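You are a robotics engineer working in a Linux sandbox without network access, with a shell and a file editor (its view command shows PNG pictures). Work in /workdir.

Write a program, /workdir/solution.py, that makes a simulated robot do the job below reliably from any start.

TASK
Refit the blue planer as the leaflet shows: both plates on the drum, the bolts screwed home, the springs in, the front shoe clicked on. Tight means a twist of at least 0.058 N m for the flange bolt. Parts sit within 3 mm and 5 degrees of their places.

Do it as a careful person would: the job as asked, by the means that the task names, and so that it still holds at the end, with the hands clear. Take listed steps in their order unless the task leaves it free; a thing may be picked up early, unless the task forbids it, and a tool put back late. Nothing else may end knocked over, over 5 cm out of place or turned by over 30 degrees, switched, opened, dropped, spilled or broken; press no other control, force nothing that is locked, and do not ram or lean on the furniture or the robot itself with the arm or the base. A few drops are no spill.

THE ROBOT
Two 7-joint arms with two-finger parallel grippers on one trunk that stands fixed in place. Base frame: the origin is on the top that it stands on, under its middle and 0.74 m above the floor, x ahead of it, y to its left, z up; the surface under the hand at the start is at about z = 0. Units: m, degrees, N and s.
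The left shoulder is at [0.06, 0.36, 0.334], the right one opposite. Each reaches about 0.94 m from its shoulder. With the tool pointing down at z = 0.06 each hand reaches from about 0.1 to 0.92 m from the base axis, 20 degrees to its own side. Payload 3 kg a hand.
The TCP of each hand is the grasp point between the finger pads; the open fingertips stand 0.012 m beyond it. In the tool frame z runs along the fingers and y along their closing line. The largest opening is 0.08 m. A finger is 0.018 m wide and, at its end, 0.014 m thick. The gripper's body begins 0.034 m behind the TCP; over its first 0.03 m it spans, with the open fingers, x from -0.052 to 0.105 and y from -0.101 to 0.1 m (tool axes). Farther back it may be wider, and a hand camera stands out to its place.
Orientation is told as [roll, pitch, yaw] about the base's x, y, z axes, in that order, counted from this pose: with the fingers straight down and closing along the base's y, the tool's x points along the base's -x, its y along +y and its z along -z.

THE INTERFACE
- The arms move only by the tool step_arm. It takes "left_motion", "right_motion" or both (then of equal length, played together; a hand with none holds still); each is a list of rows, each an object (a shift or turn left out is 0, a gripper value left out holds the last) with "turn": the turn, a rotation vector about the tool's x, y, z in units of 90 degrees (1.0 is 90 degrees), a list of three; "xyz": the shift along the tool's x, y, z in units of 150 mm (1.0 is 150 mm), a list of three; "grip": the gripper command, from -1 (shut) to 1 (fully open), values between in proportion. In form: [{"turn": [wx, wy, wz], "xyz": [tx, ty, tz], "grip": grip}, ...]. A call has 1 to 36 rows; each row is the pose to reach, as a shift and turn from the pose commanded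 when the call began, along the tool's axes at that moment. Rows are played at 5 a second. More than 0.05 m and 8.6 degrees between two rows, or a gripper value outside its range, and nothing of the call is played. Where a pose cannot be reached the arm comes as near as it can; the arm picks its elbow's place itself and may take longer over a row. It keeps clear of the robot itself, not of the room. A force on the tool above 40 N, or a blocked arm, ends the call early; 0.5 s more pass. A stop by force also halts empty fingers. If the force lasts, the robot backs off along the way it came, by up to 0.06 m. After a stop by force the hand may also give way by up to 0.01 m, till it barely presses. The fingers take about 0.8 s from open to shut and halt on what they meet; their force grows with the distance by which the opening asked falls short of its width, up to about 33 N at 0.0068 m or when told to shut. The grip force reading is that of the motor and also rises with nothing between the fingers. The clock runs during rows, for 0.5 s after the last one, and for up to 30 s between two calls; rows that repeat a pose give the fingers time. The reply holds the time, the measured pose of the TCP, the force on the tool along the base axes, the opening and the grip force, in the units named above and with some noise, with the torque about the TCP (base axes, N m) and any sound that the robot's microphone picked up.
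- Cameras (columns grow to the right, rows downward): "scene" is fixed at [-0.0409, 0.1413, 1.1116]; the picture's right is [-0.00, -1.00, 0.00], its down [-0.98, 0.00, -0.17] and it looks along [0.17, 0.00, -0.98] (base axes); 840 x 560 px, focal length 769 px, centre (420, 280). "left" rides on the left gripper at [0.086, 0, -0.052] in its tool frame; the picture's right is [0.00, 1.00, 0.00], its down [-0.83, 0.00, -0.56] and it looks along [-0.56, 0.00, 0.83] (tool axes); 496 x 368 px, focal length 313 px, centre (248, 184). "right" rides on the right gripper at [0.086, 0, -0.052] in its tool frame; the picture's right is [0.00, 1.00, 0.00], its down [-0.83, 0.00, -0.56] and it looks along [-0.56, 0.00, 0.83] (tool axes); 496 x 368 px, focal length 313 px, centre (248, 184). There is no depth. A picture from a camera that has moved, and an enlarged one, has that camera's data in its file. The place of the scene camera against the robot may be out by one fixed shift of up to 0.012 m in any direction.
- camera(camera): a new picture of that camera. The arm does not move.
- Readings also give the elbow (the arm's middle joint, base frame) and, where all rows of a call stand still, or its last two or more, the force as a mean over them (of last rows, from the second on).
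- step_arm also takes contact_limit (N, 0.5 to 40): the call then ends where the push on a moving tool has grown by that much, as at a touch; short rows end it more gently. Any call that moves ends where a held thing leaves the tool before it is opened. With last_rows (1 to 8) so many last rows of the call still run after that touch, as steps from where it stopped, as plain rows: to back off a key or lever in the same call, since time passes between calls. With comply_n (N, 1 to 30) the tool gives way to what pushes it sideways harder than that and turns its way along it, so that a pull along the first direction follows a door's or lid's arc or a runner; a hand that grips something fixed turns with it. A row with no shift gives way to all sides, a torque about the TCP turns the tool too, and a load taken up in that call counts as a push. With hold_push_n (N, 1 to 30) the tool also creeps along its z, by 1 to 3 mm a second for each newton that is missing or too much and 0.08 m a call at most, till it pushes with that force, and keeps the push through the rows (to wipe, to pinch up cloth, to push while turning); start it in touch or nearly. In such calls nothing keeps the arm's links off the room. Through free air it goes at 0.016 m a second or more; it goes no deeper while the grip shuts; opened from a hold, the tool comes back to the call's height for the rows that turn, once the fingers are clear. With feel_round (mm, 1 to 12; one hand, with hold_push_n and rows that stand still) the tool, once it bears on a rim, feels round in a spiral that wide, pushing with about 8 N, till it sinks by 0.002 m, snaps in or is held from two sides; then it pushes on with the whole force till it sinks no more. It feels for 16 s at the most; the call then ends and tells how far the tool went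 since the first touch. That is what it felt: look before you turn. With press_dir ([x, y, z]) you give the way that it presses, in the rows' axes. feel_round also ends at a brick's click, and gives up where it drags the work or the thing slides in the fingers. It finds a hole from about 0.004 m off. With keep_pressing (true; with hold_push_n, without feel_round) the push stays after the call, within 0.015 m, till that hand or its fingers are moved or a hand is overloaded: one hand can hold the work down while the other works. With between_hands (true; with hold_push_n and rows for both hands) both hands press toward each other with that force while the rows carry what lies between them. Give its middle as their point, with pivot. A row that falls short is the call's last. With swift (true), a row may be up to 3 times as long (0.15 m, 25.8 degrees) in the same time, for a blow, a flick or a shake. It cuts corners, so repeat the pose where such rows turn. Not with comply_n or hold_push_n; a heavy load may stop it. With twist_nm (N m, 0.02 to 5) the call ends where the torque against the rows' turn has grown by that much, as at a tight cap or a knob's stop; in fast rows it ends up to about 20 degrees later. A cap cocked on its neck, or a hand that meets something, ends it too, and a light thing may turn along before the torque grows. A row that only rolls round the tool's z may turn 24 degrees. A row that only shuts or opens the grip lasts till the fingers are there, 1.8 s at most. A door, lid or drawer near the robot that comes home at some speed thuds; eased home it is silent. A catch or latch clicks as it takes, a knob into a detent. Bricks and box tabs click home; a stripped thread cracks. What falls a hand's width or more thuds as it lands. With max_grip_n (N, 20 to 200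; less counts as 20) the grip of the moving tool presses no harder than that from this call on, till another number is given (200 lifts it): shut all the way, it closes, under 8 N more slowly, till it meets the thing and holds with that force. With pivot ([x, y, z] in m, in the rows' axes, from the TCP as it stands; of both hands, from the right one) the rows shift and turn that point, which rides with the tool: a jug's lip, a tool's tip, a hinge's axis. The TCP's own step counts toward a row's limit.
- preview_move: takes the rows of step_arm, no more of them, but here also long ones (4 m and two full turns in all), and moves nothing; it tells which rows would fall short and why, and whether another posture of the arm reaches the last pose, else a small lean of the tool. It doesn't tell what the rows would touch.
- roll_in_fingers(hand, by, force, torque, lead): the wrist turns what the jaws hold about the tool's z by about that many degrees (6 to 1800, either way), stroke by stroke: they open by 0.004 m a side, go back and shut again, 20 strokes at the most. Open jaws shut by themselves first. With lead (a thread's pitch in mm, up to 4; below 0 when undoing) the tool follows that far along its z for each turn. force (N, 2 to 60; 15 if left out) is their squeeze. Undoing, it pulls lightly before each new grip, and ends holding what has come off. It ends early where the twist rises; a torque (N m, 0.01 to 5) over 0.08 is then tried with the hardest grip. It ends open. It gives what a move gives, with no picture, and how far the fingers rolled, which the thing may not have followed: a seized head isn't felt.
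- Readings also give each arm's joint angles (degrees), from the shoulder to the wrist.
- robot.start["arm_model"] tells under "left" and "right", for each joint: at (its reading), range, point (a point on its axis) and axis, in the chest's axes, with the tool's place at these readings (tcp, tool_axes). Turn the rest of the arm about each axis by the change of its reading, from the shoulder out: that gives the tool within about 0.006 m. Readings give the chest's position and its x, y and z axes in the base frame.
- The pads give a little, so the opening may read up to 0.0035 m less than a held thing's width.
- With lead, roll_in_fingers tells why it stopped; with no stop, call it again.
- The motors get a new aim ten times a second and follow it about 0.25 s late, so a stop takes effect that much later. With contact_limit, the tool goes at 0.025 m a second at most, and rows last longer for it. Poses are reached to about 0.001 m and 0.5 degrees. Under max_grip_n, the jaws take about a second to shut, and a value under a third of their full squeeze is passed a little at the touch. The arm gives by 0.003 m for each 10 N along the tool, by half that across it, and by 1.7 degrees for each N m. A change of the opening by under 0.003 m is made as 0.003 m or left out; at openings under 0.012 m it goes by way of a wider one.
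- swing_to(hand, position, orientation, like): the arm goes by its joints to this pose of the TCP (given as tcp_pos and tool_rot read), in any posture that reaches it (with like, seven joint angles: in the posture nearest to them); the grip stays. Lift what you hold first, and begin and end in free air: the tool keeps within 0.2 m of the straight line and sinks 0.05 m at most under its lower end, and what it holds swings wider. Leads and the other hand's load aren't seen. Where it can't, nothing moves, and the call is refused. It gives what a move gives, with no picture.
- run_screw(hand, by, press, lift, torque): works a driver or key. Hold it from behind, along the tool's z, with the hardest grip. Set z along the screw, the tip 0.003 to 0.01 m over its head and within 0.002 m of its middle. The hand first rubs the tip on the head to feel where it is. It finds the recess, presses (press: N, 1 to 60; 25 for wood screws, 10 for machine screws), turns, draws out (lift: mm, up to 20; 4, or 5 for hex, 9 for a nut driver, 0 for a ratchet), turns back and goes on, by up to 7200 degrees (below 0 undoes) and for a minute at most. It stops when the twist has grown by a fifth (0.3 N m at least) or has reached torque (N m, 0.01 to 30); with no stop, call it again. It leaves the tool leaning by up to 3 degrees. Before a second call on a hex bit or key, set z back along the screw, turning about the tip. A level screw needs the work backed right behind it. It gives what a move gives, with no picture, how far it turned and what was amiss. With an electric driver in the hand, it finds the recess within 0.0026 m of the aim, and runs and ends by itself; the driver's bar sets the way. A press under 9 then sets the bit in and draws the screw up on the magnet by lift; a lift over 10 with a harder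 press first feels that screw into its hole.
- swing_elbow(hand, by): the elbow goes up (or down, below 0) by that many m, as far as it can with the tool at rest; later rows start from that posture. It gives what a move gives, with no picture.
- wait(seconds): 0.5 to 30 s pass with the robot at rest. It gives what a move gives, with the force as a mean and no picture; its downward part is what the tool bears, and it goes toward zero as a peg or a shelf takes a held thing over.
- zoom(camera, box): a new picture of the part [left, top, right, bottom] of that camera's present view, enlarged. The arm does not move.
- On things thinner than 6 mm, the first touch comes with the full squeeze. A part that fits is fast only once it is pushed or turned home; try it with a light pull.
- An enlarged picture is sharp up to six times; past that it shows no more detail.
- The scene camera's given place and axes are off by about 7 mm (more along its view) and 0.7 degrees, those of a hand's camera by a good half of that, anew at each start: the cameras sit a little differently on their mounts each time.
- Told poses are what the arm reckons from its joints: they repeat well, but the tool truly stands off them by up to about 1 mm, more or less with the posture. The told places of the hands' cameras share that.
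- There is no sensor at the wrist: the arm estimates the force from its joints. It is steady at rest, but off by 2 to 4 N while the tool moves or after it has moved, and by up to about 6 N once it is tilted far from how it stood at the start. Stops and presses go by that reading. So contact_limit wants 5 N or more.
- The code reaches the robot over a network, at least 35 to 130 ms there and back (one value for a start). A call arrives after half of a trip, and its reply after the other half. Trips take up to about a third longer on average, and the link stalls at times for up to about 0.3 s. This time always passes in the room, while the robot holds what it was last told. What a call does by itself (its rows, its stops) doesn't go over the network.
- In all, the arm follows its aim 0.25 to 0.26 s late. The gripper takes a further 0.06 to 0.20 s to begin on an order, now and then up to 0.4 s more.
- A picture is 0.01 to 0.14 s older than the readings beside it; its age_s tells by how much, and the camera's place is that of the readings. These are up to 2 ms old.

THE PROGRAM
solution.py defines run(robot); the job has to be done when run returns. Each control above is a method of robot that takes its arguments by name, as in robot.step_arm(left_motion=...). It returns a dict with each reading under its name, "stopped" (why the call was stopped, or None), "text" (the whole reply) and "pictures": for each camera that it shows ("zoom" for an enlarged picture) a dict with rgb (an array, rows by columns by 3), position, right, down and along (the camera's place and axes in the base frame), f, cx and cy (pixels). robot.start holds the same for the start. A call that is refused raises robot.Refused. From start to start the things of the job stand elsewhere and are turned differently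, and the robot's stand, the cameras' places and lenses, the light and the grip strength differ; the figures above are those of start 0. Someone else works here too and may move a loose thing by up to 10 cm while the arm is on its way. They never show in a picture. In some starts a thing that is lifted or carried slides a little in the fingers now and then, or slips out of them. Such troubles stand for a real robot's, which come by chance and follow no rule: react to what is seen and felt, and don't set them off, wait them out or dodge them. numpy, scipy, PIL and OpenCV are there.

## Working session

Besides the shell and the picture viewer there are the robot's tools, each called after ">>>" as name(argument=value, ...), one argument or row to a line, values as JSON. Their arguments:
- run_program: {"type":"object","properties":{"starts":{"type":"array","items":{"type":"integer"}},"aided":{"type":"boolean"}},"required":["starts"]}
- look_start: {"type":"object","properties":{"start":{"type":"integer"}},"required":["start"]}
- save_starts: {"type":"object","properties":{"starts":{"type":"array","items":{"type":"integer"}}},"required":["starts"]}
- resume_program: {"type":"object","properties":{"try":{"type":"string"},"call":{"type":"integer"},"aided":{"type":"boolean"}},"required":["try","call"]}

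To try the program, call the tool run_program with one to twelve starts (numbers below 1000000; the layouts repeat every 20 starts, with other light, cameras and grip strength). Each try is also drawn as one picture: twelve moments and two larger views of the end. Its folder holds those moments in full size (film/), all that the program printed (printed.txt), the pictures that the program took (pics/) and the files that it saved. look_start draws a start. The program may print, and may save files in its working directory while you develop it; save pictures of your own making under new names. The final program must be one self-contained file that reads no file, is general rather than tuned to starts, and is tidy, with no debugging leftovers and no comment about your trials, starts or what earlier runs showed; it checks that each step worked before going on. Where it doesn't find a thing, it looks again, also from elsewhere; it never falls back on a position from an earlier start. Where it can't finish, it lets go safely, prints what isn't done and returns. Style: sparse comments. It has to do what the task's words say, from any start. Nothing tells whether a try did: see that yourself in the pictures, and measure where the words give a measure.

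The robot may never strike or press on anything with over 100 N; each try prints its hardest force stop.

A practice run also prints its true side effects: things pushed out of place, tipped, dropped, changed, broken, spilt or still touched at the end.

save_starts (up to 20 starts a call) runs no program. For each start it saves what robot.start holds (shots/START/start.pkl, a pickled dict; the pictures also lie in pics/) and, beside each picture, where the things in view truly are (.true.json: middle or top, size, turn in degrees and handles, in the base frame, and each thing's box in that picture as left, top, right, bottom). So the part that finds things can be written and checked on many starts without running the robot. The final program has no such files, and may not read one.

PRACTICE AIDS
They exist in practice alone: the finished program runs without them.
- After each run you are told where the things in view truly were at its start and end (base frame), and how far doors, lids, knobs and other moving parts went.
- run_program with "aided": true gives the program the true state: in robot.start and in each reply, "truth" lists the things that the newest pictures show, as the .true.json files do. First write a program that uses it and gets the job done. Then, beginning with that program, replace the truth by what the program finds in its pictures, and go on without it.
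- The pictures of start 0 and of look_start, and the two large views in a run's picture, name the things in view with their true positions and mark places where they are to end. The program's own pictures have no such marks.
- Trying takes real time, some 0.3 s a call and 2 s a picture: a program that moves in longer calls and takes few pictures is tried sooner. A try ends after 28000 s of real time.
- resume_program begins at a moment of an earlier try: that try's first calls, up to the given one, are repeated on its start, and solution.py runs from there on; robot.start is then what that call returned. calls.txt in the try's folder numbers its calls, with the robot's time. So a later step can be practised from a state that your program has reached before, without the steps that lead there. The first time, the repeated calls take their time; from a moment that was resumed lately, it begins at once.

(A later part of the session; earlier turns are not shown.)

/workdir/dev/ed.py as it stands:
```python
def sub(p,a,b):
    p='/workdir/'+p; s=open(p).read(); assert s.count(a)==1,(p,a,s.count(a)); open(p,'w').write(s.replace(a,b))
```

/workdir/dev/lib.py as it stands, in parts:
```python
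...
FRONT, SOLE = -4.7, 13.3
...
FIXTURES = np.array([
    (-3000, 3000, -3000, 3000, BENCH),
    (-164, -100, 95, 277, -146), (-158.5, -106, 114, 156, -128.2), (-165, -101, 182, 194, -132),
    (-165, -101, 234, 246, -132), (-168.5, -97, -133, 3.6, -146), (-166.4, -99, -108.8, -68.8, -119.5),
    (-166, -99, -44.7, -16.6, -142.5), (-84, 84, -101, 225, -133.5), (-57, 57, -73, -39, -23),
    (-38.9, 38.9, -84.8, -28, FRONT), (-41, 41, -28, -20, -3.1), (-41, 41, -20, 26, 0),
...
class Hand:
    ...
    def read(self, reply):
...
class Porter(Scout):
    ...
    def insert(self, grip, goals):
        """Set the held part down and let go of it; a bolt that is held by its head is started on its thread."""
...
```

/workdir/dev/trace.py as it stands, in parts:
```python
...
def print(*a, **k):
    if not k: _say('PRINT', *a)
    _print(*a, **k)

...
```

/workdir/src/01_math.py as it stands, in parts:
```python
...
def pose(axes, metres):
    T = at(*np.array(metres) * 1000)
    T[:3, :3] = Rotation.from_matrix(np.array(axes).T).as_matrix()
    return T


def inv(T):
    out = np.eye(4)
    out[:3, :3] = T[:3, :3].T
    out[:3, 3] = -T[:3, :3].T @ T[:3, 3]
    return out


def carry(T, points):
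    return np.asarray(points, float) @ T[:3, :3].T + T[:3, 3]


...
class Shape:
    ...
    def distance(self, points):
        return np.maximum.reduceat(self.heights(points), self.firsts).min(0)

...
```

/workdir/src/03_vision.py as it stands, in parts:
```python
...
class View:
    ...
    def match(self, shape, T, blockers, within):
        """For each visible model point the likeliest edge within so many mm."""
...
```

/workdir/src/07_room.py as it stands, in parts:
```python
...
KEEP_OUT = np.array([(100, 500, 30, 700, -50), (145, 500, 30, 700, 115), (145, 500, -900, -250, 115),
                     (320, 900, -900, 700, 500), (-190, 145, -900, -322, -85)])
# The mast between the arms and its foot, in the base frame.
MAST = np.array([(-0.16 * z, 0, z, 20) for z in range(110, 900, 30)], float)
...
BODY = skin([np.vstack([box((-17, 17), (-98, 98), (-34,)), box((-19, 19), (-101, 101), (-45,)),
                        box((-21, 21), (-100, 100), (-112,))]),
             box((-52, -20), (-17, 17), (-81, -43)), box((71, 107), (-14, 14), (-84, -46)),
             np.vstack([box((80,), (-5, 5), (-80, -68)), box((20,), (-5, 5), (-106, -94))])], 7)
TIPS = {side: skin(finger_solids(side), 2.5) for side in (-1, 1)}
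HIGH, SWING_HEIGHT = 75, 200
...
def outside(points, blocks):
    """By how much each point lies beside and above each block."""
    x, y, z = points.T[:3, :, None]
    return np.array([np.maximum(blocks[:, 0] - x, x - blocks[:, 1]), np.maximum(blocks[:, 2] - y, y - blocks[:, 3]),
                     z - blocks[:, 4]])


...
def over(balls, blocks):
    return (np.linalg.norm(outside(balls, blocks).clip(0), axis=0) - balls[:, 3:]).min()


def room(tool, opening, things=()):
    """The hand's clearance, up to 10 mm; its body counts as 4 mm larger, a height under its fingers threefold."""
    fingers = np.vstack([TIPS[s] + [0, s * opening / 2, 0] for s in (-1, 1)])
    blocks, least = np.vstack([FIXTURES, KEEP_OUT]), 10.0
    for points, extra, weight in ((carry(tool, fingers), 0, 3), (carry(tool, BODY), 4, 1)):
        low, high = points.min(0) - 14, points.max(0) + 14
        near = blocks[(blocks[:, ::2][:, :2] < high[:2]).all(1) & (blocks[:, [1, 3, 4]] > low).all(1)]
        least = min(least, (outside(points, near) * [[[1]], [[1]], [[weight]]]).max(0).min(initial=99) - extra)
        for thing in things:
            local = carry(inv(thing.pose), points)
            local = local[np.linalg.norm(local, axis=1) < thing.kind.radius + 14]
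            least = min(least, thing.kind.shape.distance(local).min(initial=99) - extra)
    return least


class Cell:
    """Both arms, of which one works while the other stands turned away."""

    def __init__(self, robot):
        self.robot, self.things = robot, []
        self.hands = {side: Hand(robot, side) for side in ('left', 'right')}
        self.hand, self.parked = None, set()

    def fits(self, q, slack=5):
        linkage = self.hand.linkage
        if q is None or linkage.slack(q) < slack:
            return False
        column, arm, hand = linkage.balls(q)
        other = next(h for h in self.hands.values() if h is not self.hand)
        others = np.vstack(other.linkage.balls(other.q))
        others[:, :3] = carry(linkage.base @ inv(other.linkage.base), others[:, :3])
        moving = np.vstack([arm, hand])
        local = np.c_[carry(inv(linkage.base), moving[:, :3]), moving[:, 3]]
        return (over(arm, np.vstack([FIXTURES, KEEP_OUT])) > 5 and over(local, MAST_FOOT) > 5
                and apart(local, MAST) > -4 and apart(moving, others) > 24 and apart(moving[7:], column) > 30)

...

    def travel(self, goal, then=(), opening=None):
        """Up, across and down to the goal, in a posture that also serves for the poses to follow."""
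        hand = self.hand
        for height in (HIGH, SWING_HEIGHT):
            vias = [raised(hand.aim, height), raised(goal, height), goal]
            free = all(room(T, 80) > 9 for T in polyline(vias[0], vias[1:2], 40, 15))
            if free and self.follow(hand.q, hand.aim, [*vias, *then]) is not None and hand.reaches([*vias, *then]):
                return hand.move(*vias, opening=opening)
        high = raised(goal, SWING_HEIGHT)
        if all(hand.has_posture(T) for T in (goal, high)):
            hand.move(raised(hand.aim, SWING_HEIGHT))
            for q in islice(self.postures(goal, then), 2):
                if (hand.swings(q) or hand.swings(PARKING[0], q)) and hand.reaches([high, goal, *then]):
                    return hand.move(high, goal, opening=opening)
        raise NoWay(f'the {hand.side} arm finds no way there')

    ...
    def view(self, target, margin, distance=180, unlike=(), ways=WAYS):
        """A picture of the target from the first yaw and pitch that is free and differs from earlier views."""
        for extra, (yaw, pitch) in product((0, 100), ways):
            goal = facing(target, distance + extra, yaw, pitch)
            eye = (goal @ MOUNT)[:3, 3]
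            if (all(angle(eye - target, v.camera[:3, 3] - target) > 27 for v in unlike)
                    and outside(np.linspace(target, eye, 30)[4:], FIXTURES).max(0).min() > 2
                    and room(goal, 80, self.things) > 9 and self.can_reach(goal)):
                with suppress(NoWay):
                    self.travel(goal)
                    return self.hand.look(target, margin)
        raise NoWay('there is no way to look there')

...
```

```bash
cd /workdir && cat src/10_* src/11_*; for f in dev/build.sh dev/rec.py dev/trace.py dev/drops.py dev/x5.py dev/ds.py dev/t5.py dev/fake.py dev/noscrew.py dev/sum.sh; do echo "#### $f"; cat $f; done
```

```text
# ---------------------------------------------------------------- parts that lie awkwardly

def rocking(shoe):
    """The poses of a leaning shoe, high side at +y, as it turns up about the tips of its pegs."""
    T, pegs = shoe.pose @ rz(180 * (shoe.pose[2, 1] < 0)), at(z=-SHOE.height)
    return [T @ pegs @ rx(-a) @ inv(pegs) for a in np.linspace(-4, heading(T[2, 2:0:-1]), 16)]


def on_the_bench(thing, T, spot):
    """The part turned as in T, with its middle over the spot and its foot on the bench."""
    copy = Thing(thing.kind, T, real=thing)
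    copy.pose = at(*(spot - copy.middle)[:2], BENCH - copy.corners[:, 2].min()) @ T
    return copy


class Shifter(Porter):
    """Gets a part into a place and a pose from which it can be taken to its seat."""

    def handy(self, thing, goals):
        ways = self.roomy(grips(thing, plain=True), [(7, 3.5)])
        return any(self.serves(grip, goals) for grip in islice(ways, 12))

    def distances(self, thing, shift=(0, 0, 0)):
        """How far a part would be from each thing round it after this shift."""
        points = carry(thing.pose, thing.kind.shape.points[::2]) + shift
        return np.r_[outside(points, FIXTURES).max(0).min(0),
                     [t.kind.shape.distance(carry(inv(t.pose), points)).min() for t in self.besides(thing)]]

    def standing(self, shoe, shift):
        """The shoe once shifted and rocked up on the open bench, or None if it has no room there."""
        T = rocking(shoe)[-1]
        copy = on_the_bench(shoe, at(*T[:3, 3]) @ rz(heading(T[:3, 0])), T[:3, 3] + shift)
        return copy if self.distances(copy)[1:].min() > 3 else None

    def shifts(self, thing):
        """Straight free ways along which a part can slide, the shortest first, and the part at their ends."""
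        kind, foot = thing.kind, thing.corners[:, 2].min()
        floor, now = floors(thing.middle).max(), self.distances(thing).clip(None, 2.5) - 0.3
        if kind is not SHOE and foot < floor - 2.5:
            return
        steps = span(63, 3 * kind.grain)
        for shift in sorted(box(steps, steps, (0,)), key=np.linalg.norm)[1:]:
            end = thing.middle + shift
            if ((kind is SHOE or floors(end, -6).max() == floor) and self.on_bench(end[None])[0]
                    and all((self.distances(thing, share * shift) > now).all() for share in (1, 0.5, 0.25, 0.75))):
                copy = self.standing(thing, shift) if kind is SHOE else Thing(kind, at(*shift) @ thing.pose, real=thing)
                if copy:
                    yield shift, copy

    def presses(self, thing, tools, opening, path):
        """Those tool poses from which the hand has room and reach for a path of shifts."""
        for least, tool in product((3, 1), sorted(tools, key=swerve)):
            poses = [at(*shift) @ tool for shift in path]
            if (all(room(T, opening, self.besides(thing)) > least for T in poses)
                    and self.can_reach(at(z=HOVER) @ poses[0], poses)):
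                yield poses

    def drag(self, thing, goals):
        """Slide a part under the fingertips to where it can be gripped."""
        hand, kind = self.hand, thing.kind
        top, opening = np.r_[thing.middle[:2], thing.corners[:, 2].max()], 0
        yaws, asides = range(0, 360, 30), (0, 4, -4, 8, -8, 11, -11) if kind.round else (0,)
        if kind is SHOE:
            top, opening = (carry(rocking(thing)[1], (0, 29, 0)), 0) if thing.tilt > 20 else (thing.pose[:3, 3], SPREAD)
        for shift, copy in islice(self.shifts(thing), 150):
            if self.handy(copy, goals):
                tools = [at(*top - 4 * unit(shift)) @ rz(yaw) @ at(y=aside) @ leaning(tilt, 0)
                         for yaw, aside, tilt in product(yaws, asides, range(-30, 31, 10))]
                for poses in islice(self.presses(thing, tools, opening, [0 * shift, shift / 2, shift]), 3):
                    if self.approach(poses[0], poses[1:], opening):
                        self.look_again(thing)
                        hand.move(at(z=4) @ poses[0], speed=40)
                        hand.feel(at(z=-3) @ poses[0], 6, 10)
                        way = shift + 3 * unit(shift)
                        if kind is SHOE:
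                            hand.wipe(way)
                        else:
                            hand.play(polyline(hand.aim, [at(*T, -1.5) @ hand.aim for T in ((0, 0), way[:2])], 2, 3))
                        return thing.middle + shift
        return None

    def rock(self, shoe, goals):
        """Stand a leaning shoe on its pegs: one fingertip leads its high side down till both bear on it."""
        hand, copy = self.hand, self.standing(shoe, np.zeros(3))
        if not copy or not self.handy(copy, goals):
            return None
        turns = rocking(shoe)
        path = [carry(T, (0, 26, 0)) - carry(turns[-1], (0, 26, 0)) for T in turns]
        tools = [turns[-1] @ rz(yaw) @ leaning(tilt, 0) for yaw, tilt in product((0, 180), range(-30, 31, 10))]
        for poses in islice(self.presses(shoe, tools, SPREAD, path), 3):
            if self.approach(poses[0], poses[-1:], SPREAD):
                self.look_again(shoe)
                hand.move(at(z=3) @ poses[0], speed=40)
                hand.play(poses + poses[-1:])
                hand.feel(at(z=-8) @ hand.aim, 6, 10)
                return copy.middle
        return None

    def lay(self, thing, goals):
        """Lay a fallen part down anew on the open bench, a bolt with its head raised."""
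        lean = math.radians(70 if thing.kind is BOLT else 90)
        level = aligned(thing.pose, 2, unit(thing.pose[:3, 2] * [1, 1, 0]) * math.sin(lean) + UP * math.cos(lean))
        spots = box(span(250, 50), span(300, 50), (BENCH,))
        spots = [spot for spot in spots[self.on_bench(spots)] if floors(spot, 30).max() == BENCH]
        for spot in sorted(spots, key=lambda spot: np.linalg.norm(spot - thing.middle))[:16]:
            copies = [on_the_bench(thing, rz(yaw) @ level, spot) for yaw in range(0, 360, 30)]
            poses = [c.pose for c in copies if self.distances(c)[1:].min() > 20 and self.handy(c, goals)]
            if poses and self.bring([thing], poses):
                return spot
        return None

    def shift(self, things, goals):
        """Improve matters for one of the parts, and find it again."""
        for thing in things:
            leans = thing.kind is SHOE and thing.tilt > 20
            for way in [self.lay] * thing.lying + [self.rock] * leans + [self.drag]:
                spot = way(thing, goals)
                if spot is not None:
                    self.hand.move(at(z=5) @ self.hand.aim, speed=10)
                    self.hand.move(at(z=HOVER) @ self.hand.aim, speed=50)
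                    self.things = self.besides(thing)
                    return self.scan(spot)
        raise NoWay(f'there is no way to grip the {things[0].kind.name}')


# ---------------------------------------------------------------- the job

def in_place(thing, seat, beside, above, turn):
    """Whether a part is within these mm and degrees of a seat."""
    kind = thing.kind
    off = thing.middle - carry(seat, kind.middle)
    yaw = (heading(thing.pose[:3, 0]) + kind.symmetry / 2) % kind.symmetry - kind.symmetry / 2
    return np.hypot(*off[:2]) < beside and off[2] < above and thing.tilt < turn and (kind.round or abs(yaw) < turn)


class Fitter(Shifter):
    """Brings the parts to their seats and makes them fast."""

    def fetch(self, kind, seat):
        goals = entries(kind, seat)
        for _ in range(12):
            things = self.seek(kind)
            if self.bring(things, goals):
                return
            self.shift(things, goals)
        raise NoWay(f'the {kind.name} cannot be got at')

    def screw(self, bolt, seat):
        """Turn a started bolt home, a sixth of a turn at a time; True if it came tight."""
        hand, top = self.hand, min(bolt.pose[2, 3], seat[2, 3] + BOLT_TRAVEL)

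        def tool(yaw, top):
            return at(*seat[:2, 3], max(top, seat[2, 3])) @ rz(yaw) @ leaning(0, BOLT.depth)

        for start in (30, -150):
            stroke = [tool(start - a, 0) for a in (0, 30, 60)]
            if self.can_reach(at(z=HOVER) @ stroke[0], stroke):
                break
        yaw = start - (start + 5 - heading(bolt.pose[:3, 0])) % 60 + 5
        self.travel(tool(yaw, top + 12), stroke, 16)
        if hand.feel(tool(yaw, top), 6, 15) and hand.tool[2, 3] > tool(yaw, top + 2)[2, 3]:
            raise Trouble('the fingers met something on their way to the bolt')
        for _ in range(38):
            by = max(10, yaw - start + 60)
            tight = hand.roll(by, TIGHT)
            if tight:
                break
            yaw, top = yaw - by + 60, top - by / 360
            hand.play(turning(hand.aim, seat[:3, 3], 40, 20) + [tool(yaw, top)] * 2, 16)
        hand.move(at(z=HOVER) @ hand.aim, speed=50)
        return tight

    def click(self, seat):
        """Press the shoe down with the fingertips, a little harder each time; True if it was heard to take."""
        hand = self.hand
        tools = [seat @ rz(yaw) @ leaning(0, 0) for yaw in (0, 180, 90, -90)]
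        if not any(self.can_reach(at(z=HOVER) @ T, [T]) and self.approach(T, [], 12) for T in tools):
            raise NoWay('the shoe cannot be pressed')
        hand.move(at(z=8 - HOVER) @ hand.aim, speed=60)
        hand.feel(at(z=-10) @ hand.aim, 6, 10)
        for _ in range(9):
            hand.play([at(z=-1.3) @ hand.aim] * 2)
            heard = 'snap' in hand.text or 'click' in hand.text
            if heard or hand.stopped:
                break
        hand.move(at(z=HOVER + 10) @ hand.aim, speed=50)
        return heard

    def fasten(self, thing, seat):
        """Make a part that lies on its seat fast; the part as it is then seen, if it is home."""
        kind = thing.kind
        if kind is BOLT and in_place(thing, seat, 2.5, 8, 14):
            thing = self.screw(thing, seat) and self.inspect(kind, seat)
        elif kind is SHOE and in_place(thing, seat, 2.5, 5, 5):
            thing = self.click(seat) and self.inspect(kind, seat)
        elif kind in (BOLT, SHOE):
            return None
        return thing if thing and in_place(thing, seat, *((2, 4.5, 8) if kind is SPRING else (1.6, 1.5, 3))) else None

    def fit_part(self, kind, seat):
        sides = ['left', 'right'] if kind in (SPRING, SHOE) else ['right', 'left']
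        for attempt in range(4):
            try:
                self.bring_out(sides[0])
                thing = self.inspect(kind, seat) if attempt else None
                if thing is None:
                    self.fetch(kind, seat)
                    thing = self.inspect(kind, seat)
                thing = thing and self.fasten(thing, seat)
                if not thing:
                    raise Trouble(f'the {kind.name} is not home')
                thing.seated = True
                return self.things.append(thing)
            except (Trouble, self.robot.Refused) as trouble:
                print(f'Trying again: {trouble}.')
                self.recover()
                if isinstance(trouble, NoWay):
                    sides.reverse()
        raise Trouble(f'the {kind.name} could not be fitted')


def run(robot):
    fitter = Fitter(robot)
    for kind, seat in SEATS:
        try:
            fitter.fit_part(kind, seat)
        except Trouble as trouble:
            print(trouble)
    fitter.hand.move(raised(fitter.hand.aim, SWING_HEIGHT))
#### dev/build.sh
#!/bin/bash
# build.sh [extra files...] : concatenates src/*.py (+ extras) into solution.py ; lib.py = src only
cd /workdir; cat src/*.py > dev/lib.py; cat src/*.py "$@" > solution.py
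#### dev/rec.py


import pickle as _pk, time as _time, sys as _sys
_VIEWS = []
_TRUTH = [None]
_look = Hand.look
def _rec_look(self, *a, **k):
    v = _look(self, *a, **k)
    f, tags = _sys._getframe(1), []
    while f and len(tags) < 4:
        tags.append(f.f_code.co_name); f = f.f_back
    _VIEWS.append(dict(side=self.side, tool=v.tool, told=v.told, told_mount=self.told_mount, read=self.tool, aim=self.aim, base=self.linkage.base, calibrated=self.calibrated, opening=v.opening, mount=self.mount, tag='<'.join(tags), note=_NOTE[0], q=self.q, truth=_TRUTH[0]))
    _pk.dump(_VIEWS, open('views.pkl', 'wb'))
    return v
_NOTE = [None]
Hand.look = _rec_look
_read = Hand.read
def _rec_read(self, reply):
    _read(self, reply)
    if reply.get('truth'): _TRUTH[0] = reply['truth']
Hand.read = _rec_read
np.set_printoptions(precision=2, suppress=True, linewidth=160)
#### dev/trace.py


_CLOCK = [0]
_LOG = open('trace.txt', 'w')
def _say(*a): print('%5.0f' % _CLOCK[0], *a, file=_LOG, flush=True)
_read2 = Hand.read
def _tr_read(self, reply):
    _read2(self, reply); _CLOCK[0] = reply.get('clock', 0)
    heard = [l for l in reply['text'].split('\n') if 'heard' in l.lower()]
    if reply['stopped'] or heard: _say('   stop:', str(reply['stopped']).replace('the force on the tool ','').replace('changed by as much as was asked','touch')[:55], heard or '', 'at', self.tool[:3, 3], 'F', self.force, 'o %.1f' % self.opening)
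Hand.read = _tr_read
_NAMES = {'setting plate': 'setting', 'clamp plate': 'clamp', 'bolt': 'bolt', 'spring': 'spring', 'front shoe': 'front shoe'}
def _true(cell, thing):
    ts = [t for t in _TRUTH[0] or [] if _NAMES[thing.kind.name] in t['name']]
    if not ts: return ''
    cs = [carry(cell.hand.linkage.base, np.array(t['centre']) * 1000) for t in ts]
    k = int(np.argmin([np.linalg.norm(c - thing.middle) for c in cs]))
    return 'err %s tilt %d' % ((thing.middle - cs[k]).round(1), ts[k]['tilt'])
def _show(cell, r):
    if isinstance(r, Thing):
        cell.hand.read(cell.robot.wait(seconds=0.5)) if 0 else None
        return '%s@%s yaw %.0f tilt %.0f %s' % (r.kind.name, r.middle.round(1), heading(r.pose[:3, 0]), r.tilt, _true(cell, r))
    if isinstance(r, Kind): return r.name
    if isinstance(r, Grip): return 'grip %s tool %s o %.1f' % (_show(cell, r.thing), _show(cell, r.tool), r.opening)
    if isinstance(r, np.ndarray): return str(untwist(r @ DOWN if r[2, 2] < 0 else r).round(1) if r.shape == (4, 4) else r.round(1))
    if isinstance(r, (tuple, list)): return '(' + ', '.join(_show(cell, x) for x in r[:4]) + ')'
    if isinstance(r, float): return '%.1f' % r
    return str(r)[:40]
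def _wrap(cls, name, args=True):
    f = getattr(cls, name, None)
    if f is None: return
    def g(self, *a, **k):
        t0 = _time.process_time(); _WORTH.clear()
        try: r = f(self, *a, **k)
        except Exception as e:
            _say(name, _show(self, a) if args else '', 'RAISED', type(e).__name__, e, _WORTH[-3:]); raise
        _say(name, _show(self, a) if args else '', '->', _show(self, r), _WORTH[-3:] or '', '[%.0fs]' % (_time.process_time() - t0), getattr(self, 'note', '') if name == 'in_hand' else '')
        _WORTH.clear()
        return r
    setattr(cls, name, g)
_WORTH = []
_best, _pol = best_of, polish
def polish(*a):
    r = _pol(*a)
    if _sys._getframe(1).f_code.co_name != '<genexpr>': _WORTH.append(round(r[1], 2))
    return r
def best_of(*a):
    r = _best(*a); _WORTH.append(round(r[1], 2)); return r
for _n in ('bring_out', 'scan', 'look_again', 'click', 'nudge', 'recover'): _wrap(Fitter, _n)
for _n in ('examine', 'inspect', 'in_hand', 'insert', 'screw', 'drag', 'rock', 'lay'): _wrap(Fitter, _n, False)
_wrap(Fitter, 'pick')
_rebase = Hand.rebase
def _tr_rebase(self, T):
    if self.calibrated: _say('   rebase', T[:3, 3])
    _rebase(self, T)
Hand.rebase = _tr_rebase
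_look3 = Hand.look
def _tr_look(self, *a, **k):
    cam, zoom = self.robot.camera, self.robot.zoom
    class R:
        def __getattr__(s, n):
            def call(**kw):
                r = getattr(robot, n)(**kw)
                if r.get('truth'): _TRUTH[0] = r['truth']
                return r
            return call
    robot, self.robot = self.robot, R()
    try: return _look3(self, *a, **k)
    finally: self.robot = robot
Hand.look = _tr_look
_swing = Hand.swing
def _tr_swing(self, q):
    _say('   swing', self.side, q.round()); _swing(self, q)
Hand.swing = _tr_swing
_SNAPS = []
def _snap(cell, tag):
    hands = {s: {k: v for k, v in vars(h).items() if k not in ('robot', 'linkage')} | {'linkage': dict(vars(h.linkage))} for s, h in cell.hands.items()}
    things = [(t.kind.name, t.pose, t.seated) for t in cell.things]
    _SNAPS.append(dict(tag=tag, clock=_CLOCK[0], hands=hands, things=things, parked=set(cell.parked), side=cell.hand and cell.hand.side))
    _pk.dump(_SNAPS, open('snaps.pkl', 'wb'))
def _snapped(name):
    f = getattr(Fitter, name, None)
    if f is None: return
    def g(self, *a, **k):
        if self.hand: self.hand.read(self.robot.wait(seconds=0.5)); _snap(self, name + ' ' + _show(self, a))
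        return f(self, *a, **k)
    setattr(Fitter, name, g)
for _n in ('fetch', 'screw'): _snapped(_n)
def _restore(robot, s):
    kinds = {k.name: k for k in (SETTING, CLAMP, BOLT, SPRING, SHOE)}
    init = Hand.__init__
    def fake(self, robot, side):
        vars(self).update(s['hands'][side]); self.robot = robot
        self.linkage = Linkage.__new__(Linkage); vars(self.linkage).update(s['hands'][side]['linkage'])
    Hand.__init__ = fake
    c = Fitter(robot); Hand.__init__ = init
    c.parked, c.hand = s['parked'], c.hands[s['side']]
    for n, T, seated in s['things']:
        c.things.append(Thing(kinds[n], T)); c.things[-1].seated = seated
    return c
_print = print
def print(*a, **k):
    if not k: _say('PRINT', *a)
    _print(*a, **k)

def _tr_reaches(self, vias):
    r = self.robot.preview_move(**self.rows(vias))
    ok = self.side + ' hand would fall short' not in r
    if not ok: _say('   preview', len(vias), vias[-1][:3, 3], r['text'][:260].replace('\n', ' '))
    return ok
Hand.reaches = _tr_reaches
#### dev/drops.py


# lets go of a carried part at a random row: _DROP[0] = rows still to carry
_DROP = [None]
_RNG = [None]
_play = Hand.play
def _dropping_play(self, path, opening=None, **options):
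    k = _DROP[0]
    if k is None or not _DROP[1].taken is not None or options or opening is not None: return _play(self, path, opening, **options)
    if k >= len(path):
        _DROP[0] -= len(path); return _play(self, path, opening, **options)
    _DROP[0] = None
    part = (path + path[-1:] * 3)[:k + 3]
    rows = self.rows(part)
    for r in rows[self.side + '_motion'][k:]: r['grip'] = float(np.clip((self.opening + 9) / 40 - 1, -1, 1))
    self.read(self.robot.step_arm(**rows)); self.aim = self.tool
    _say('DROPPED near', path[k][:3, 3])
    self.grip(0)
    self.stopped = 'the held thing left the tool (test)'
    return False
Hand.play = _dropping_play
def _arm_drop(cell, lo=2, hi=22):
    if _RNG[0] is None: _RNG[0] = np.random.default_rng(int(abs(cell.hand.q).sum() * 10) + _SEED)
    _DROP[:] = [int(_RNG[0].integers(lo, hi)), cell]
_SEED = 0
#### dev/x5.py
def _truths(c, kind):
    return [(carry(c.hand.linkage.base, np.array(t['centre']) * 1000), t) for t in _TRUTH[0] or [] if _NAMES[kind.name] in t['name']]
def run(robot):
    c = Fitter(robot)
    gone = []
    for kind, seat in SEATS:
        try:
            c.bring_out('left' if kind in (SPRING, SHOE) else 'right')
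            things = c.seek(kind)
            _arm_drop(c)
            try:
                if not c.bring(things, entries(kind, seat)):
                    _say('NOWAY'); c.things.remove(things[0]); continue
                _say('NOT DROPPED'); continue
            except Trouble as t:
                _say('trouble', t); _DROP[0] = None
                if 'left the' not in str(t):
                    if c.taken is None: c.things = [t for t in c.things if t is not things[0]]
                    c.hand.grip(max(c.hand.opening, 10) + 5); c.taken = None; continue
            c.taken = None; c.hand.aim = c.hand.tool
            where = c.hand.tool[:3, 3]
            for spot in ([where[0], where[1], -140], [-150, where[1], -140], [0, -160, -140], [60, where[1], -140]):
                try: c.view(np.array(spot), 130, 380)
                except NoWay: continue
                new = [(p, t) for p, t in _truths(c, kind) if all(np.linalg.norm(p - q) > 5 for q in gone + [o.middle for o in c.things if o.kind is kind])]
                if new: break
            else:
                _say('LANDED', kind.name, 'unseen'); continue
            p, t = new[0]; gone.append(p)
            _say('LANDED', kind.name, p.round(), 'tilt', t['tilt'], 'yaw', t['yaw'], 'foot', t['foot_top_z'], 'from', where.round())
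            _NOTE[0] = dict(kind=kind.name, p=p, t=t, known=[(o.kind.name, o.pose) for o in c.things])
            aim = p + _RNG[0].normal(0, 1.5, 3); m = 19 if kind.round else 55
            views = []
            with suppress(NoWay):
                c.view(aim + [*_RNG[0].uniform(-30, 30, 2), 0], 90, 320)
                for _ in range(3): views.append(c.view(aim, m, unlike=views))
            _NOTE[0] = None
        except (Trouble, robot.Refused) as t:
            _say('TROUBLE', t); _NOTE[0] = None
    c.hand.move(raised(c.hand.aim, SWING_HEIGHT))
#### dev/ds.py
from off import *
KINDS={k.name:k for k in (SETTING,CLAMP,BOLT,SPRING,SHOE)}
def cases(runs=None):
    for d in runs or sorted(glob.glob('/workdir/runs/046_start*')):
        groups={}
        for v in load_run(d,shared=False):
            if v.note: groups.setdefault(tuple(v.note['p']),[]).append(v)
        for vs in groups.values():
            if len(vs)>=3: yield d.split('_start')[1],vs[0].note,vs
def odd(n):
    p=n['p']
    home=[(-133,240),(-133,188),(-116,145),(-146,145),(-131,121),(-114,-31),(-152,-31),(-133,-89),(27,0),(-27,0),(0,0),(0,-56)]
    return n['t']['tilt']>3 or min(np.hypot(p[0]-x,p[1]-y) for x,y in home)>4
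#### dev/t5.py
from ds import *
def sphere(step, stop):
    return [rz(yaw) @ ry(tilt) for tilt in np.arange(0, stop + 1, step) for yaw in np.linspace(0, 360, max(1, round(360 * math.sin(math.radians(tilt)) / step)), endpoint=False)]
TUMBLES={'bolt':[R@rz(a) for R in sphere(15,180) for a in (0,30)],'spring':[R@rz(a) for R in sphere(15,90) for a in (0,120,240)]}
def second(kind,views,T,others):
    middle=carry(T,kind.middle)
    if kind.round: poses=[at(*middle)@R@at(*-kind.middle) for R in TUMBLES[kind.name]]
    else:
        L=at(*middle)@rz(heading(T[:3,0]))
        poses=[L@rz(c)@ry(a)@rx(b)@at(*-kind.middle) for a in span(49,7) for b in span(48,12) for c in (0,180)]
    steps=span(3.1*kind.grain,kind.grain)
    return best_of(kind,views,poses,box(steps,steps,span(5.1*kind.grain,kind.grain)),others)
ims=[]; rng=np.random.default_rng(0)
for s,n,vs in cases():
    if not odd(n): continue
    kind=KINDS[n['kind']]; views=vs[1:3]; others=[(STATION,np.eye(4),-1)]
    spot=n['p']+rng.normal(0,1.5,3); spot[2]=max(floors(spot,6).max()+2,-138)
    length=18 if kind.round else 82
    steps = span(max(4 + 2 * kind.grain, length / 2 - kind.radius / 2 - 20 * (length > 40)), kind.grain)
    t0=time.time()
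    T,w=best_of(kind,views,[at(*spot)@R for R in kind.rests],box(steps,steps,span(14,kind.grain)),others); t1=time.time()
    T2,w2=second(kind,views,T,others) if kind is not SHOE else (T,w)
    a,b=Thing(kind,T),Thing(kind,T2)
    print('%2s %-7s %s t%3d | %.2f t%3.0f e%s | %.2f t%3.0f e%s  %.0f+%.0fs'%(s,kind.name[:7],n['p'].round(),n['t']['tilt'],w,a.tilt,(a.middle-n['p']).round(),w2,b.tilt,(b.middle-n['p']).round(),t1-t0,time.time()-t1),flush=True)
    for v in views: ims.append(draw(v,[(kind.shape,T2 if w2>w else T,(255,0,0))],2))
sheet(ims,8,scale=0.21)
#### dev/fake.py
from off import *
LAY={0:(144,200),1:(244,200),2:(194,250),3:(244,350),4:(194,250),5:(194,250),6:(244,200),7:(244,200),8:(244,250),9:(244,100),10:(194,200),11:(244,150),12:(194,150),13:(244,300),14:(144,150),15:(244,250),16:(244,100),17:(144,200),18:(244,300),19:(244,100)}
class FR:
    Refused=RuntimeError
    def __init__(s,n): s.start=pickle.load(open(f'/workdir/shots/{n}/start.pkl','rb'))
def cell_for(n, side, xy=None, cls=None):
    c=(cls or Cell)(FR(n)); x0,y0=xy or LAY[n]
    for h in c.hands.values():
        h.rebase(at(x0+133,y0-240,152)); h.q=PARKING[2 if h.side!=side else 0]; h.aim=h.tool=h.linkage.frames(h.q)[2]
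    c.hand=c.hands[side]
    return c
def why(c,q):
    linkage=c.hand.linkage
    column, arm, hand = linkage.balls(q)
    other = next(h for h in c.hands.values() if h is not c.hand)
    others = np.vstack(other.linkage.balls(other.q))
    moving = np.vstack([arm, hand]); local = np.c_[carry(inv(linkage.base), moving[:, :3]), moving[:, 3]]
    free = np.linalg.norm(outside(arm, np.vstack([FIXTURES, KEEP_OUT])).clip(0), axis=0) - arm[:, 3:]
    return dict(q=q.round(),slack=round(linkage.slack(q)),free=round(free.min()),others=round(apart(moving,others)),post=round(apart(local,MAST)),foot=round(over(local,MAST_FOOT)),own=round(apart(moving[7:],column)))
#### dev/noscrew.py
_fasten = Fitter.fasten
def _quick(self, thing, seat):
    if thing.kind is BOLT: return thing if in_place(thing, seat, 2.5, 8, 14) else None
    return _fasten(self, thing, seat)
Fitter.fasten = _quick
#### dev/sum.sh
#!/bin/bash
# sum.sh NNN [pattern]: short trace of each start of a run
for d in $(ls -d /workdir/runs/$1_start* | sort -V); do echo "== $(basename $d)"; grep -E "${2:-PRINT|RAISED|None  \[|heard|left the tool}" $d/trace.txt | grep -vE "bring_out|insert  ->|scan \(|pick \(.*-> None|look_again.*-> None" | cut -c1-${3:-200}; done
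```

```bash
cd /workdir && grep -H "left the tool" runs/0{2,3,4}*/trace.txt | grep "stop:" | grep -v 046_ | cut -c1-190; grep -H "LANDED" runs/046_*/trace.txt | sed 's/runs.046_start//; s/.trace.txt://' | awk '{$2=""; print}' | sed 's/LANDED//; s/yaw.*from/from/' | sort -k2,2 | cut -c1-100; cat dev/off.py
```

```text
runs/035_start14/trace.txt:  484    stop: stopped in row 4 (right hand): the held thing left the tool; the commanded pose is now the  at [-117.07  144.67  -81.99] F [-1.   0.4  0.1] o 0.0
1   bolt [-117. 144. -130.] tilt 0 from [-116. 146. -82.]
1   bolt [-146. 145. -130.] tilt 0 from [-132. 121. 48.]
10   bolt [ 56. -169. -146.] tilt 67 from [27. -1. 57.]
10   bolt [-117. 147. -130.] tilt 0 from [-115. 144. -3.]
10   bolt [-132. 123. -130.] tilt 0 from [-109. 100. 76.]
14   bolt [ -96. 92. -143.] tilt 0 from [-56. 52. 75.]
14   bolt [-145. 145. -130.] tilt 0 from [-146. 145. 23.]
14   bolt [27. -0. 8.] tilt 0 from [27. -0. 58.]
15   bolt [-145. 146. -130.] tilt 0 from [-146. 145. -3.]
15   bolt [-184. 80. -143.] tilt 180 from [-23. 19. 75.]
15   bolt [-27. -0. 8.] tilt 0 from [-29. -1. 57.]
19   bolt [-130. 121. -130.] tilt 0 from [-130. 121. -81.]
19   bolt [-145. 145. -130.] tilt 0 from [-124. 127. 75.]
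19   bolt [-26. 0. 8.] tilt 0 from [-28. -0. 57.]
22   bolt [-0. -1. 8.] tilt 0 from [-0. 0. 59.]
22   bolt [-146. 145. -131.] tilt 0 from [-145. 145. -82.]
22   bolt [27. -1. 8.] tilt 0 from [27. -0. 57.]
24   bolt [-117. 144. -131.] tilt 0 from [-116. 145. -82.]
24   bolt [-119. 64. -144.] tilt 180 from [-113. 108. 200.]
24   bolt [-146. 145. -131.] tilt 0 from [-146. 145. -82.]
9   bolt [-107. 7. -144.] tilt 109 from [-59. 72. 75.]
9   bolt [-140. 9. -143.] tilt 179 from [-87. 82. 76.]
9   bolt [-225. 149. -143.] tilt 180 from [-41. 24. 75.]
1   clamp plate [-133. 190. -130.] tilt 0 from [-134. 189. 20.]
14   clamp plate [-117. 175. -131.] tilt 4 from [-84. 116. 76.]
15   clamp plate [-132. 190. -130.] tilt 0 from [-133. 188. 20.]
22   clamp plate [-134. 190. -131.] tilt 0 from [-116. 165. 76.]
24   clamp plate [-133. 189. -131.] tilt 0 from [-133. 188. -7.]
9   clamp plate unseen
1   front shoe [-119. -182. -135.] tilt 180 from [-133. -89. 42.]
10   front shoe [ 0. -55. -2.] tilt 0 from [ 1. -56. 62.]
14   front shoe [ -1. -55. -2.] tilt 0 from [ 0. -56. 49.]
15   front shoe [-136. -179. -135.] tilt 0 from [-135. -177. 49.]
19   front shoe [ 0. -57. -2.] tilt 0 from [ 0. -56. 61.]
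22   front shoe [ -1. -56. -2.] tilt 0 from [ 0. -56. 61.]
24   front shoe [-133. -89. -127.] tilt 0 from [-132. -90. -73.]
9   front shoe [-133. -88. -127.] tilt 0 from [-132. -89. -73.]
1   setting plate [-18. 34. 14.] tilt 0 from [-1. -4. 45.]
10   setting plate [-100. 183. -127.] tilt 0 from [-67. 118. 74.]
14   setting plate [-29. 53. 14.] tilt 0 from [-0. -3. 75.]
15   setting plate [ -73. 121. -119.] tilt 134 from [-39. 70. 76.]
19   setting plate [-120. 218. -134.] tilt 9 from [-93. 166. 75.]
22   setting plate [-134. 241. -132.] tilt 0 from [-132. 241. 75.]
24   setting plate [-134. 240. -132.] tilt 0 from [-132. 240. -7.]
9   setting plate [ 2. -2. 6.] tilt 166 from [ 1. -3. 46.]
1   spring [ -70. -47. -128.] tilt 90 from [-21. -56. 58.]
1   spring [ -90. -38. -142.] tilt 90 from [ 20. -56. 75.]
10   spring [-115. -31. -138.] tilt 0 from [-115. -30. 112.]
10   spring [-195. -17. -146.] tilt 90 from [-152. -30. -92.]
14   spring [ -18. -297. -146.] tilt 90 from [-22. -56. 147.]
14   spring [ 148. -60. -146.] tilt 90 from [ 21. -57. 41.]
15   spring [-128. -41. -134.] tilt 0 from [-74. -46. 75.]
19   spring [ 221. -214. -146.] tilt 90 from [-21. -56. 41.]
19   spring [-112. 56. -146.] tilt 90 from [-89. -35. 75.]
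22   spring [ -80. -45. -126.] tilt 0 from [-45. -52. 75.]
22   spring [-142. -10. -137.] tilt 105 from [-115. -29. -92.]
24   spring [ -66. -41. -126.] tilt 0 from [ -6. -51. 75.]
24   spring [-149. 22. -144.] tilt 0 from [-153. -29. -91.]
9   spring [ -37. -259. -146.] tilt 90 from [ -6. -50. 75.]
9   spring [-23. -55. -3.] tilt 47 from [-23. -56. 21.]
import sys; sys.path.insert(0,'/workdir/dev')
from lib import *
import lib, pickle, glob, json, time, os
from PIL import Image, ImageDraw
np.set_printoptions(precision=2, suppress=True, linewidth=160)
class FakeHand:
    def __init__(s, side): s.side, s.mount, s.told_mount = side, MOUNT, MOUNT
def load_run(d, shared=True):
    meta = pickle.load(open(d + '/views.pkl', 'rb'))
    fs = [f for f in sorted(glob.glob(d + '/pics/*.png'), key=lambda f: int(os.path.basename(f).split('_')[0])) if not os.path.basename(f).startswith('000_') and 'scene' not in f]
    hands = {s: FakeHand(s) for s in ('left', 'right')}
    out = []
    for m, f in zip(meta, fs):
        pic = json.load(open(f[:-4] + '.json')); pic['rgb'] = np.array(Image.open(f).convert('RGB'))
        h = hands[m['side']] if shared else FakeHand(m['side'])
        h.mount, h.told_mount, h.planer, h.base = m['mount'], m.get('told_mount', MOUNT), m.get('planer'), m.get('base')
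        v = View(pic, h, m.get('told', m['tool'] @ MOUNT), m['opening']); v.tag, v.file, v.meta, v.note = m['tag'], f, m, m.get('note')
        out.append(v)
    return out
def draw(v, items, k=1, text=None):
    im = cv2.resize(v.rgb, None, fx=k, fy=k, interpolation=cv2.INTER_CUBIC)
    for shape, T, col in items:
        _, uv, _, _ = v.edges(shape, inv(v.camera) @ T, v.fingers() if shape not in getattr(lib,'PADS',{}).values() else [])
        for u in (uv + 0.5) * k - 0.5: cv2.circle(im, (int(round(u[0])), int(round(u[1]))), 0 if k < 2 else 1, col, -1)
    if text: cv2.putText(im, text, (4, 14), 0, 0.45, (255, 255, 0), 1)
    return im
def sheet(ims, cols, out='/workdir/view/a.png', scale=1.0):
    ims = [cv2.resize(i, None, fx=scale, fy=scale, interpolation=cv2.INTER_AREA) if scale != 1 else i for i in ims]
    h, w = max(i.shape[0] for i in ims), max(i.shape[1] for i in ims)
    S = np.zeros((h * -(-len(ims) // cols), w * cols, 3), np.uint8)
    for j, i in enumerate(ims): S[j // cols * h:j // cols * h + i.shape[0], j % cols * w:j % cols * w + i.shape[1]] = i
    Image.fromarray(S).save(out)grep: runs/02*/trace.txt: No such file or directory
```

```bash
cd /workdir && grep -H -B1 "left the tool" runs/04[0-5]*/trace.txt runs/03[6-9]*/trace.txt | grep -E "stop:" | sed 's/the commanded pose is now the//; s/runs.//; s/.trace.txt//' | cut -c1-170; ls runs | sed 's/_start.*//' | sort -u | tr '\n' ' '; grep -l "left the tool" runs/0[0-3]*/{printed,calls}.txt 2>/dev/null | head -20; cat dev/t2.py dev/x4.py dev/snap.py
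```

```text
045_start10-  441    stop: stopped in row 5 (left hand): the held thing left the t  at [-153.51  -29.26  -91.57] F [ 0.   0.7 -0.8] o 0.0
045_start11-  127    stop: stopped in row 9 (right hand): the held thing left the  ['heard: thud'] at [-102.78  184.22   75.05] F [-1.5  2.2  0.9] o 0.0
045_start11- 3168    stop: stopped in row 9 (left hand): the held thing left the t ['heard: thud'] at [ -11.83 -118.09   75.33] F [-2.8 -0.7  2.6] o 0.3
045_start4-  166    stop: stopped in row 5 (right hand): the held thing left the   at [-131.96  240.28  -88.71] F [-0.1  0.6 -0.7] o 0.0
045_start4-  483    stop: stopped in row 7 (right hand): the held thing left the  ['heard: thud'] at [-98.23 125.87  75.67] F [-1.1  1.8 -1.6] o 0.0
002 003 004 005 006 007 008 009 010 011 012 013 014 015 016 017 018 019 020 021 022 023 024 025 026 027 028 029 030 031 032 033 034 035 036 037 038 039 040 041 042 043 044 045 046 runs/013_start1/printed.txt
runs/035_start14/printed.txt
# offline planning on scouted states
from fake import *
import sys
class Done(Exception): pass
def plan(c,kind,seat):
    goals=entries(kind,seat)
    things=[t for t in c.things if t.kind is kind]
    def approach(tool,then,opening):
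        f=sys._getframe(1)
        raise Done('%s tool %s o %.1f %s'%(f.f_code.co_name,untwist(tool@DOWN).round(0),opening,f.f_locals.get('shift',''))+(' at %s'%f.f_back.f_locals.get('spot') if f.f_back.f_code.co_name=='lay' else ''))
    c.approach=approach
    t0=time.time()
    try:
        c.bring(things,goals); c.shift(things,goals)
    except (Done,NoWay) as e: print('   ',c.hand.side,[t.middle.round() for t in things],e,'[%.0fs]'%(time.time()-t0),flush=True)
kinds={k.name:k for k in (SETTING,CLAMP,BOLT,SPRING,SHOE)}
if __name__=='__main__':
  for n in map(int,sys.argv[1:]):
    S=pickle.load(open(f'runs/036_start{n}/snaps.pkl','rb'))[-1]; print(n)
    c=cell_for(n,'left',cls=Fitter)
    all_=[Thing(kinds[k],T) for k,T,_ in S['things']]
    for t in all_:
        c.things=[t]+[o for o in all_ if o.kind is SHOE and o is not t]
        plan(c,t.kind,[s for k,s in SEATS if k is t.kind][0])
def run(robot):
    c = _resumed(robot)
    c.forget()
    for kind, seat in SEATS[5:]:
        try: c.fit_part(kind, seat)
        except Trouble as t: print(t)
    c.hand.move(raised(c.hand.aim, SWING_HEIGHT))
# snap.py RUNDIR : list snapshots;  snap.py RUNDIR:i RUNDIR:i ... : write dev/state.py for resume
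import sys, pickle, base64
def load(d):
    S = pickle.load(open(d + '/snaps.pkl', 'rb'))
    calls = [l.split() for l in open(d + '/calls.txt')]
    for s in S: s['call'] = min((c for c in calls if c[3] == 'wait'), key=lambda c: abs(float(c[1]) - s['clock']))[0]
    return S
if ':' not in sys.argv[1]:
    for i, s in enumerate(load(sys.argv[1])): print(i, 'call', s['call'], s['tag'][:90])
else:
    out = []
    for a in sys.argv[1:]:
        d, i = a.split(':'); s = load(d)[int(i)]; out.append(s); print(d, 'call', s['call'], s['tag'][:60])
    open('/workdir/dev/state.py', 'w').write("""import base64 as _b64
_STATES = _pk.loads(_b64.b64decode(%r))
def _resumed(robot):
    return _restore(robot, min(_STATES, key=lambda s: abs(s['clock'] - robot.start['clock']) + sum(np.abs(h['q'] - robot.start[k + '_joint angles']).sum() for k, h in s['hands'].items())))
""" % base64.b64encode(pickle.dumps(out)))
```

```bash
cd /workdir && cp -r src dev/src_v3
python - <<'E'
import sys; sys.path.insert(0,'dev')
from ed import sub
p='src/07_room.py'
s=open(p).read()
a=s.index('def room('); b=s.index('class Cell')
s=s[:a]+'''def has_room(tool, opening, need, things=()):
    """Whether the hand stays this clear; its body counts as 4 mm larger, a height under its fingers threefold."""
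    fingers = np.vstack([TIPS[s] + [0, s * opening / 2, 0] for s in (-1, 1)])
    for stride, (points, extra, weight) in product((13, 1), ((BODY, 4, 1), (fingers, 0, 3))):
        points = carry(tool, points[::stride])
        low, high = points.min(0) - 14, points.max(0) + 14
        near = BLOCKS[(BLOCKS[:, [0, 2]] < high[:2]).all(1) & (BLOCKS[:, [1, 3, 4]] > low).all(1)]
        if (outside(points, near) * [[[1]], [[1]], [[weight]]]).max(0).min(initial=99) < need + extra:
            return False
        for thing in things if stride == 1 else ():
            close = points[np.linalg.norm(points - thing.pose[:3, 3], axis=1) < thing.kind.radius + 14]
            if thing.kind.shape.distance(carry(inv(thing.pose), close)).min(initial=99) < need + extra:
                return False
    return True


'''+s[b:]
open(p,'w').write(s)
sub(p,"# The mast between","BLOCKS = np.vstack([FIXTURES, KEEP_OUT])\n# The mast between")
sub(p,"over(arm, np.vstack([FIXTURES, KEEP_OUT]))","over(arm, BLOCKS)")
sub(p,"all(room(T, 80) > 9 for","all(has_room(T, 80, 9) for")
sub(p,"room(goal, 80, self.things) > 9","has_room(goal, 80, 9, self.things)")
sub(p,"def travel(self, goal, then=(), opening=None):","def travel(self, goal, then=(), opening=None, hanging=0.0):")
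sub(p,"for height in (HIGH, SWING_HEIGHT):","for height in (max(HIGH, SOLE + 15 + hanging), SWING_HEIGHT):")
E
grep -hE "examine|inspect|in_hand" runs/045_start{1,2,3,5,4,10,11}/trace.txt | grep -v in_hand | sed -E 's/^ *[0-9]+ //; s/@\[[^]]*\] yaw -?[0-9]+//; s/err \[[^]]*\]//; s/\[[0-9]+s\]//' | sort | uniq -c | sort -k2,6 | awk '{$1=""; print}' | python -c "
import sys,re,collections
D=collections.defaultdict(list)
for l in sys.stdin:
    m=re.match(r'\s*(\w+) -> (.*?)\s*(tilt (\d+))?\s*(tilt \d+)?\s*\[(.*)\]',l)
    if not m: continue
    ws=[float(x) for x in re.findall(r'[\d.]+',m[6].replace('np.float64',''))]
    D[m[1],m[2]].append(max(ws))
for k,v in D.items(): print(k,sorted(v))
"; grep -h "in_hand" runs/045_start{1,2,3,5,4,10,11}/trace.txt | sed -E 's/.*\(array//' | awk '{print}' | tr -s ' ' | awk -F'\\), ' '$2+0<1.0' | head -20
```

```text
('examine', 'None') [0.75, 0.76, 0.79, 0.79, 0.81, 0.83, 0.86, 0.86, 0.88, 0.88, 0.88, 0.89, 0.9, 0.92, 0.96]
('examine', 'bolt') [1.47, 1.51, 1.54, 1.54, 1.55, 1.55, 1.55, 1.56, 1.58, 1.59, 1.59, 1.6, 1.6, 1.6, 1.6, 1.61, 1.61, 1.61, 1.61, 1.61, 1.61, 1.61, 1.62, 1.62, 1.62, 1.62, 1.62, 1.63, 1.63, 1.63, 1.63, 1.63, 1.63, 1.64, 1.64, 1.64, 1.64, 1.64, 1.65, 1.66, 1.66, 1.66, 1.66, 1.69]
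('examine', 'clamp plate') [1.31, 1.33, 1.33, 1.33, 1.35, 1.36, 1.37, 1.37, 1.38, 1.38, 1.39, 1.39, 1.4, 1.4, 1.4, 1.4]
('examine', 'front shoe') [1.04, 1.07, 1.18, 1.55, 1.57, 1.59, 1.6, 1.62, 1.63, 1.64, 1.65, 1.66, 1.67, 1.68, 1.68, 1.68, 1.69, 1.69, 1.69, 1.7, 1.7, 1.73, 1.73, 1.73, 1.74, 1.74, 1.74, 1.74, 1.74, 1.74, 1.75, 1.76, 1.77, 1.77, 1.78, 1.79, 1.82, 1.83, 1.83, 1.85]
('examine', 'setting plate') [1.09, 1.12, 1.18, 1.22, 1.32, 1.33, 1.34, 1.36, 1.38, 1.39, 1.39, 1.4, 1.4, 1.4, 1.41, 1.41]
('examine', 'spring') [1.44, 1.46, 1.5, 1.52, 1.56, 1.77, 2.03, 2.04, 2.05, 2.07, 2.08, 2.13, 2.16, 2.17, 2.18, 2.2, 2.21, 2.22, 2.23, 2.24, 2.25, 2.3]
('inspect', 'None') [0.32, 0.34, 0.36, 0.49, 0.5, 0.52, 0.58, 0.61, 0.63, 0.64, 0.65, 0.66, 0.67, 0.7, 0.73, 0.77, 0.82, 0.83, 0.92, 0.96, 1.0]
('inspect', 'bolt') [1.48, 1.51, 1.54, 1.55, 1.56, 1.57, 1.58, 1.59, 1.6, 1.6, 1.61, 1.62, 1.63, 1.65]
('inspect', 'clamp plate') [1.37, 1.4, 1.41, 1.42]
('inspect', 'front shoe') [1.76, 1.77, 1.78, 1.79, 1.8, 1.82, 1.88]
('inspect', 'setting plate') [1.39, 1.39, 1.4, 1.4]
('inspect', 'spring') [2.02, 2.05, 2.08, 2.1, 2.14, 2.15, 2.15, 2.16, 2.17, 2.2, 2.24]
([-0.09, 0.06, 0. , -0.04, -1.3 , 0.35]), 0.40306146358726175)
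([-0.28, -0.04, -0.21, -0.07, -2.66, -0.03]), 0.887218524984237)
([-0.03, -0.02, -0.02, 0.14, 0.28, 0.02]), 0.5781968934911081)
([-0.03, 0.02, 0.02, -0.04, -0.28, 0.01]), 0.35572429811300144)
([-0.15, -0.03, -0.32, 0.02, 0.23, -0.02]), 0.5702135361086027)
([-0.1 , -0. , -0.04, -0.19, 1.21, -0.07]), 0.964550145963833)
([-0.07, -0.02, 0. , -0.82, -1.33, -0.35]), 0.9857426118876483)
([-0.24, -0.02, -0.44, 0.01, -0.15, -0. ]), 0.7055741739198269)
([ 0.22, -0.01, 0.24, -0.58, 1.96, -0.16]), 0.9112365755814779)
([-0.2 , -0.07, 0.11, 0.05, -0.04, -0.03]), 0.9591641785954549)
([ 0.23, 0.01, 0.13, 0.15, -0.75, -0.18]), 0.6407547505448273)
([-0.07, -0.01, -0.05, 0.02, -0.4 , 0.04]), 0.4622308111042839)
([ 0.09, -0.06, 0.03, -0.02, -0.05, 0.01]), 0.5270944719351871)
```

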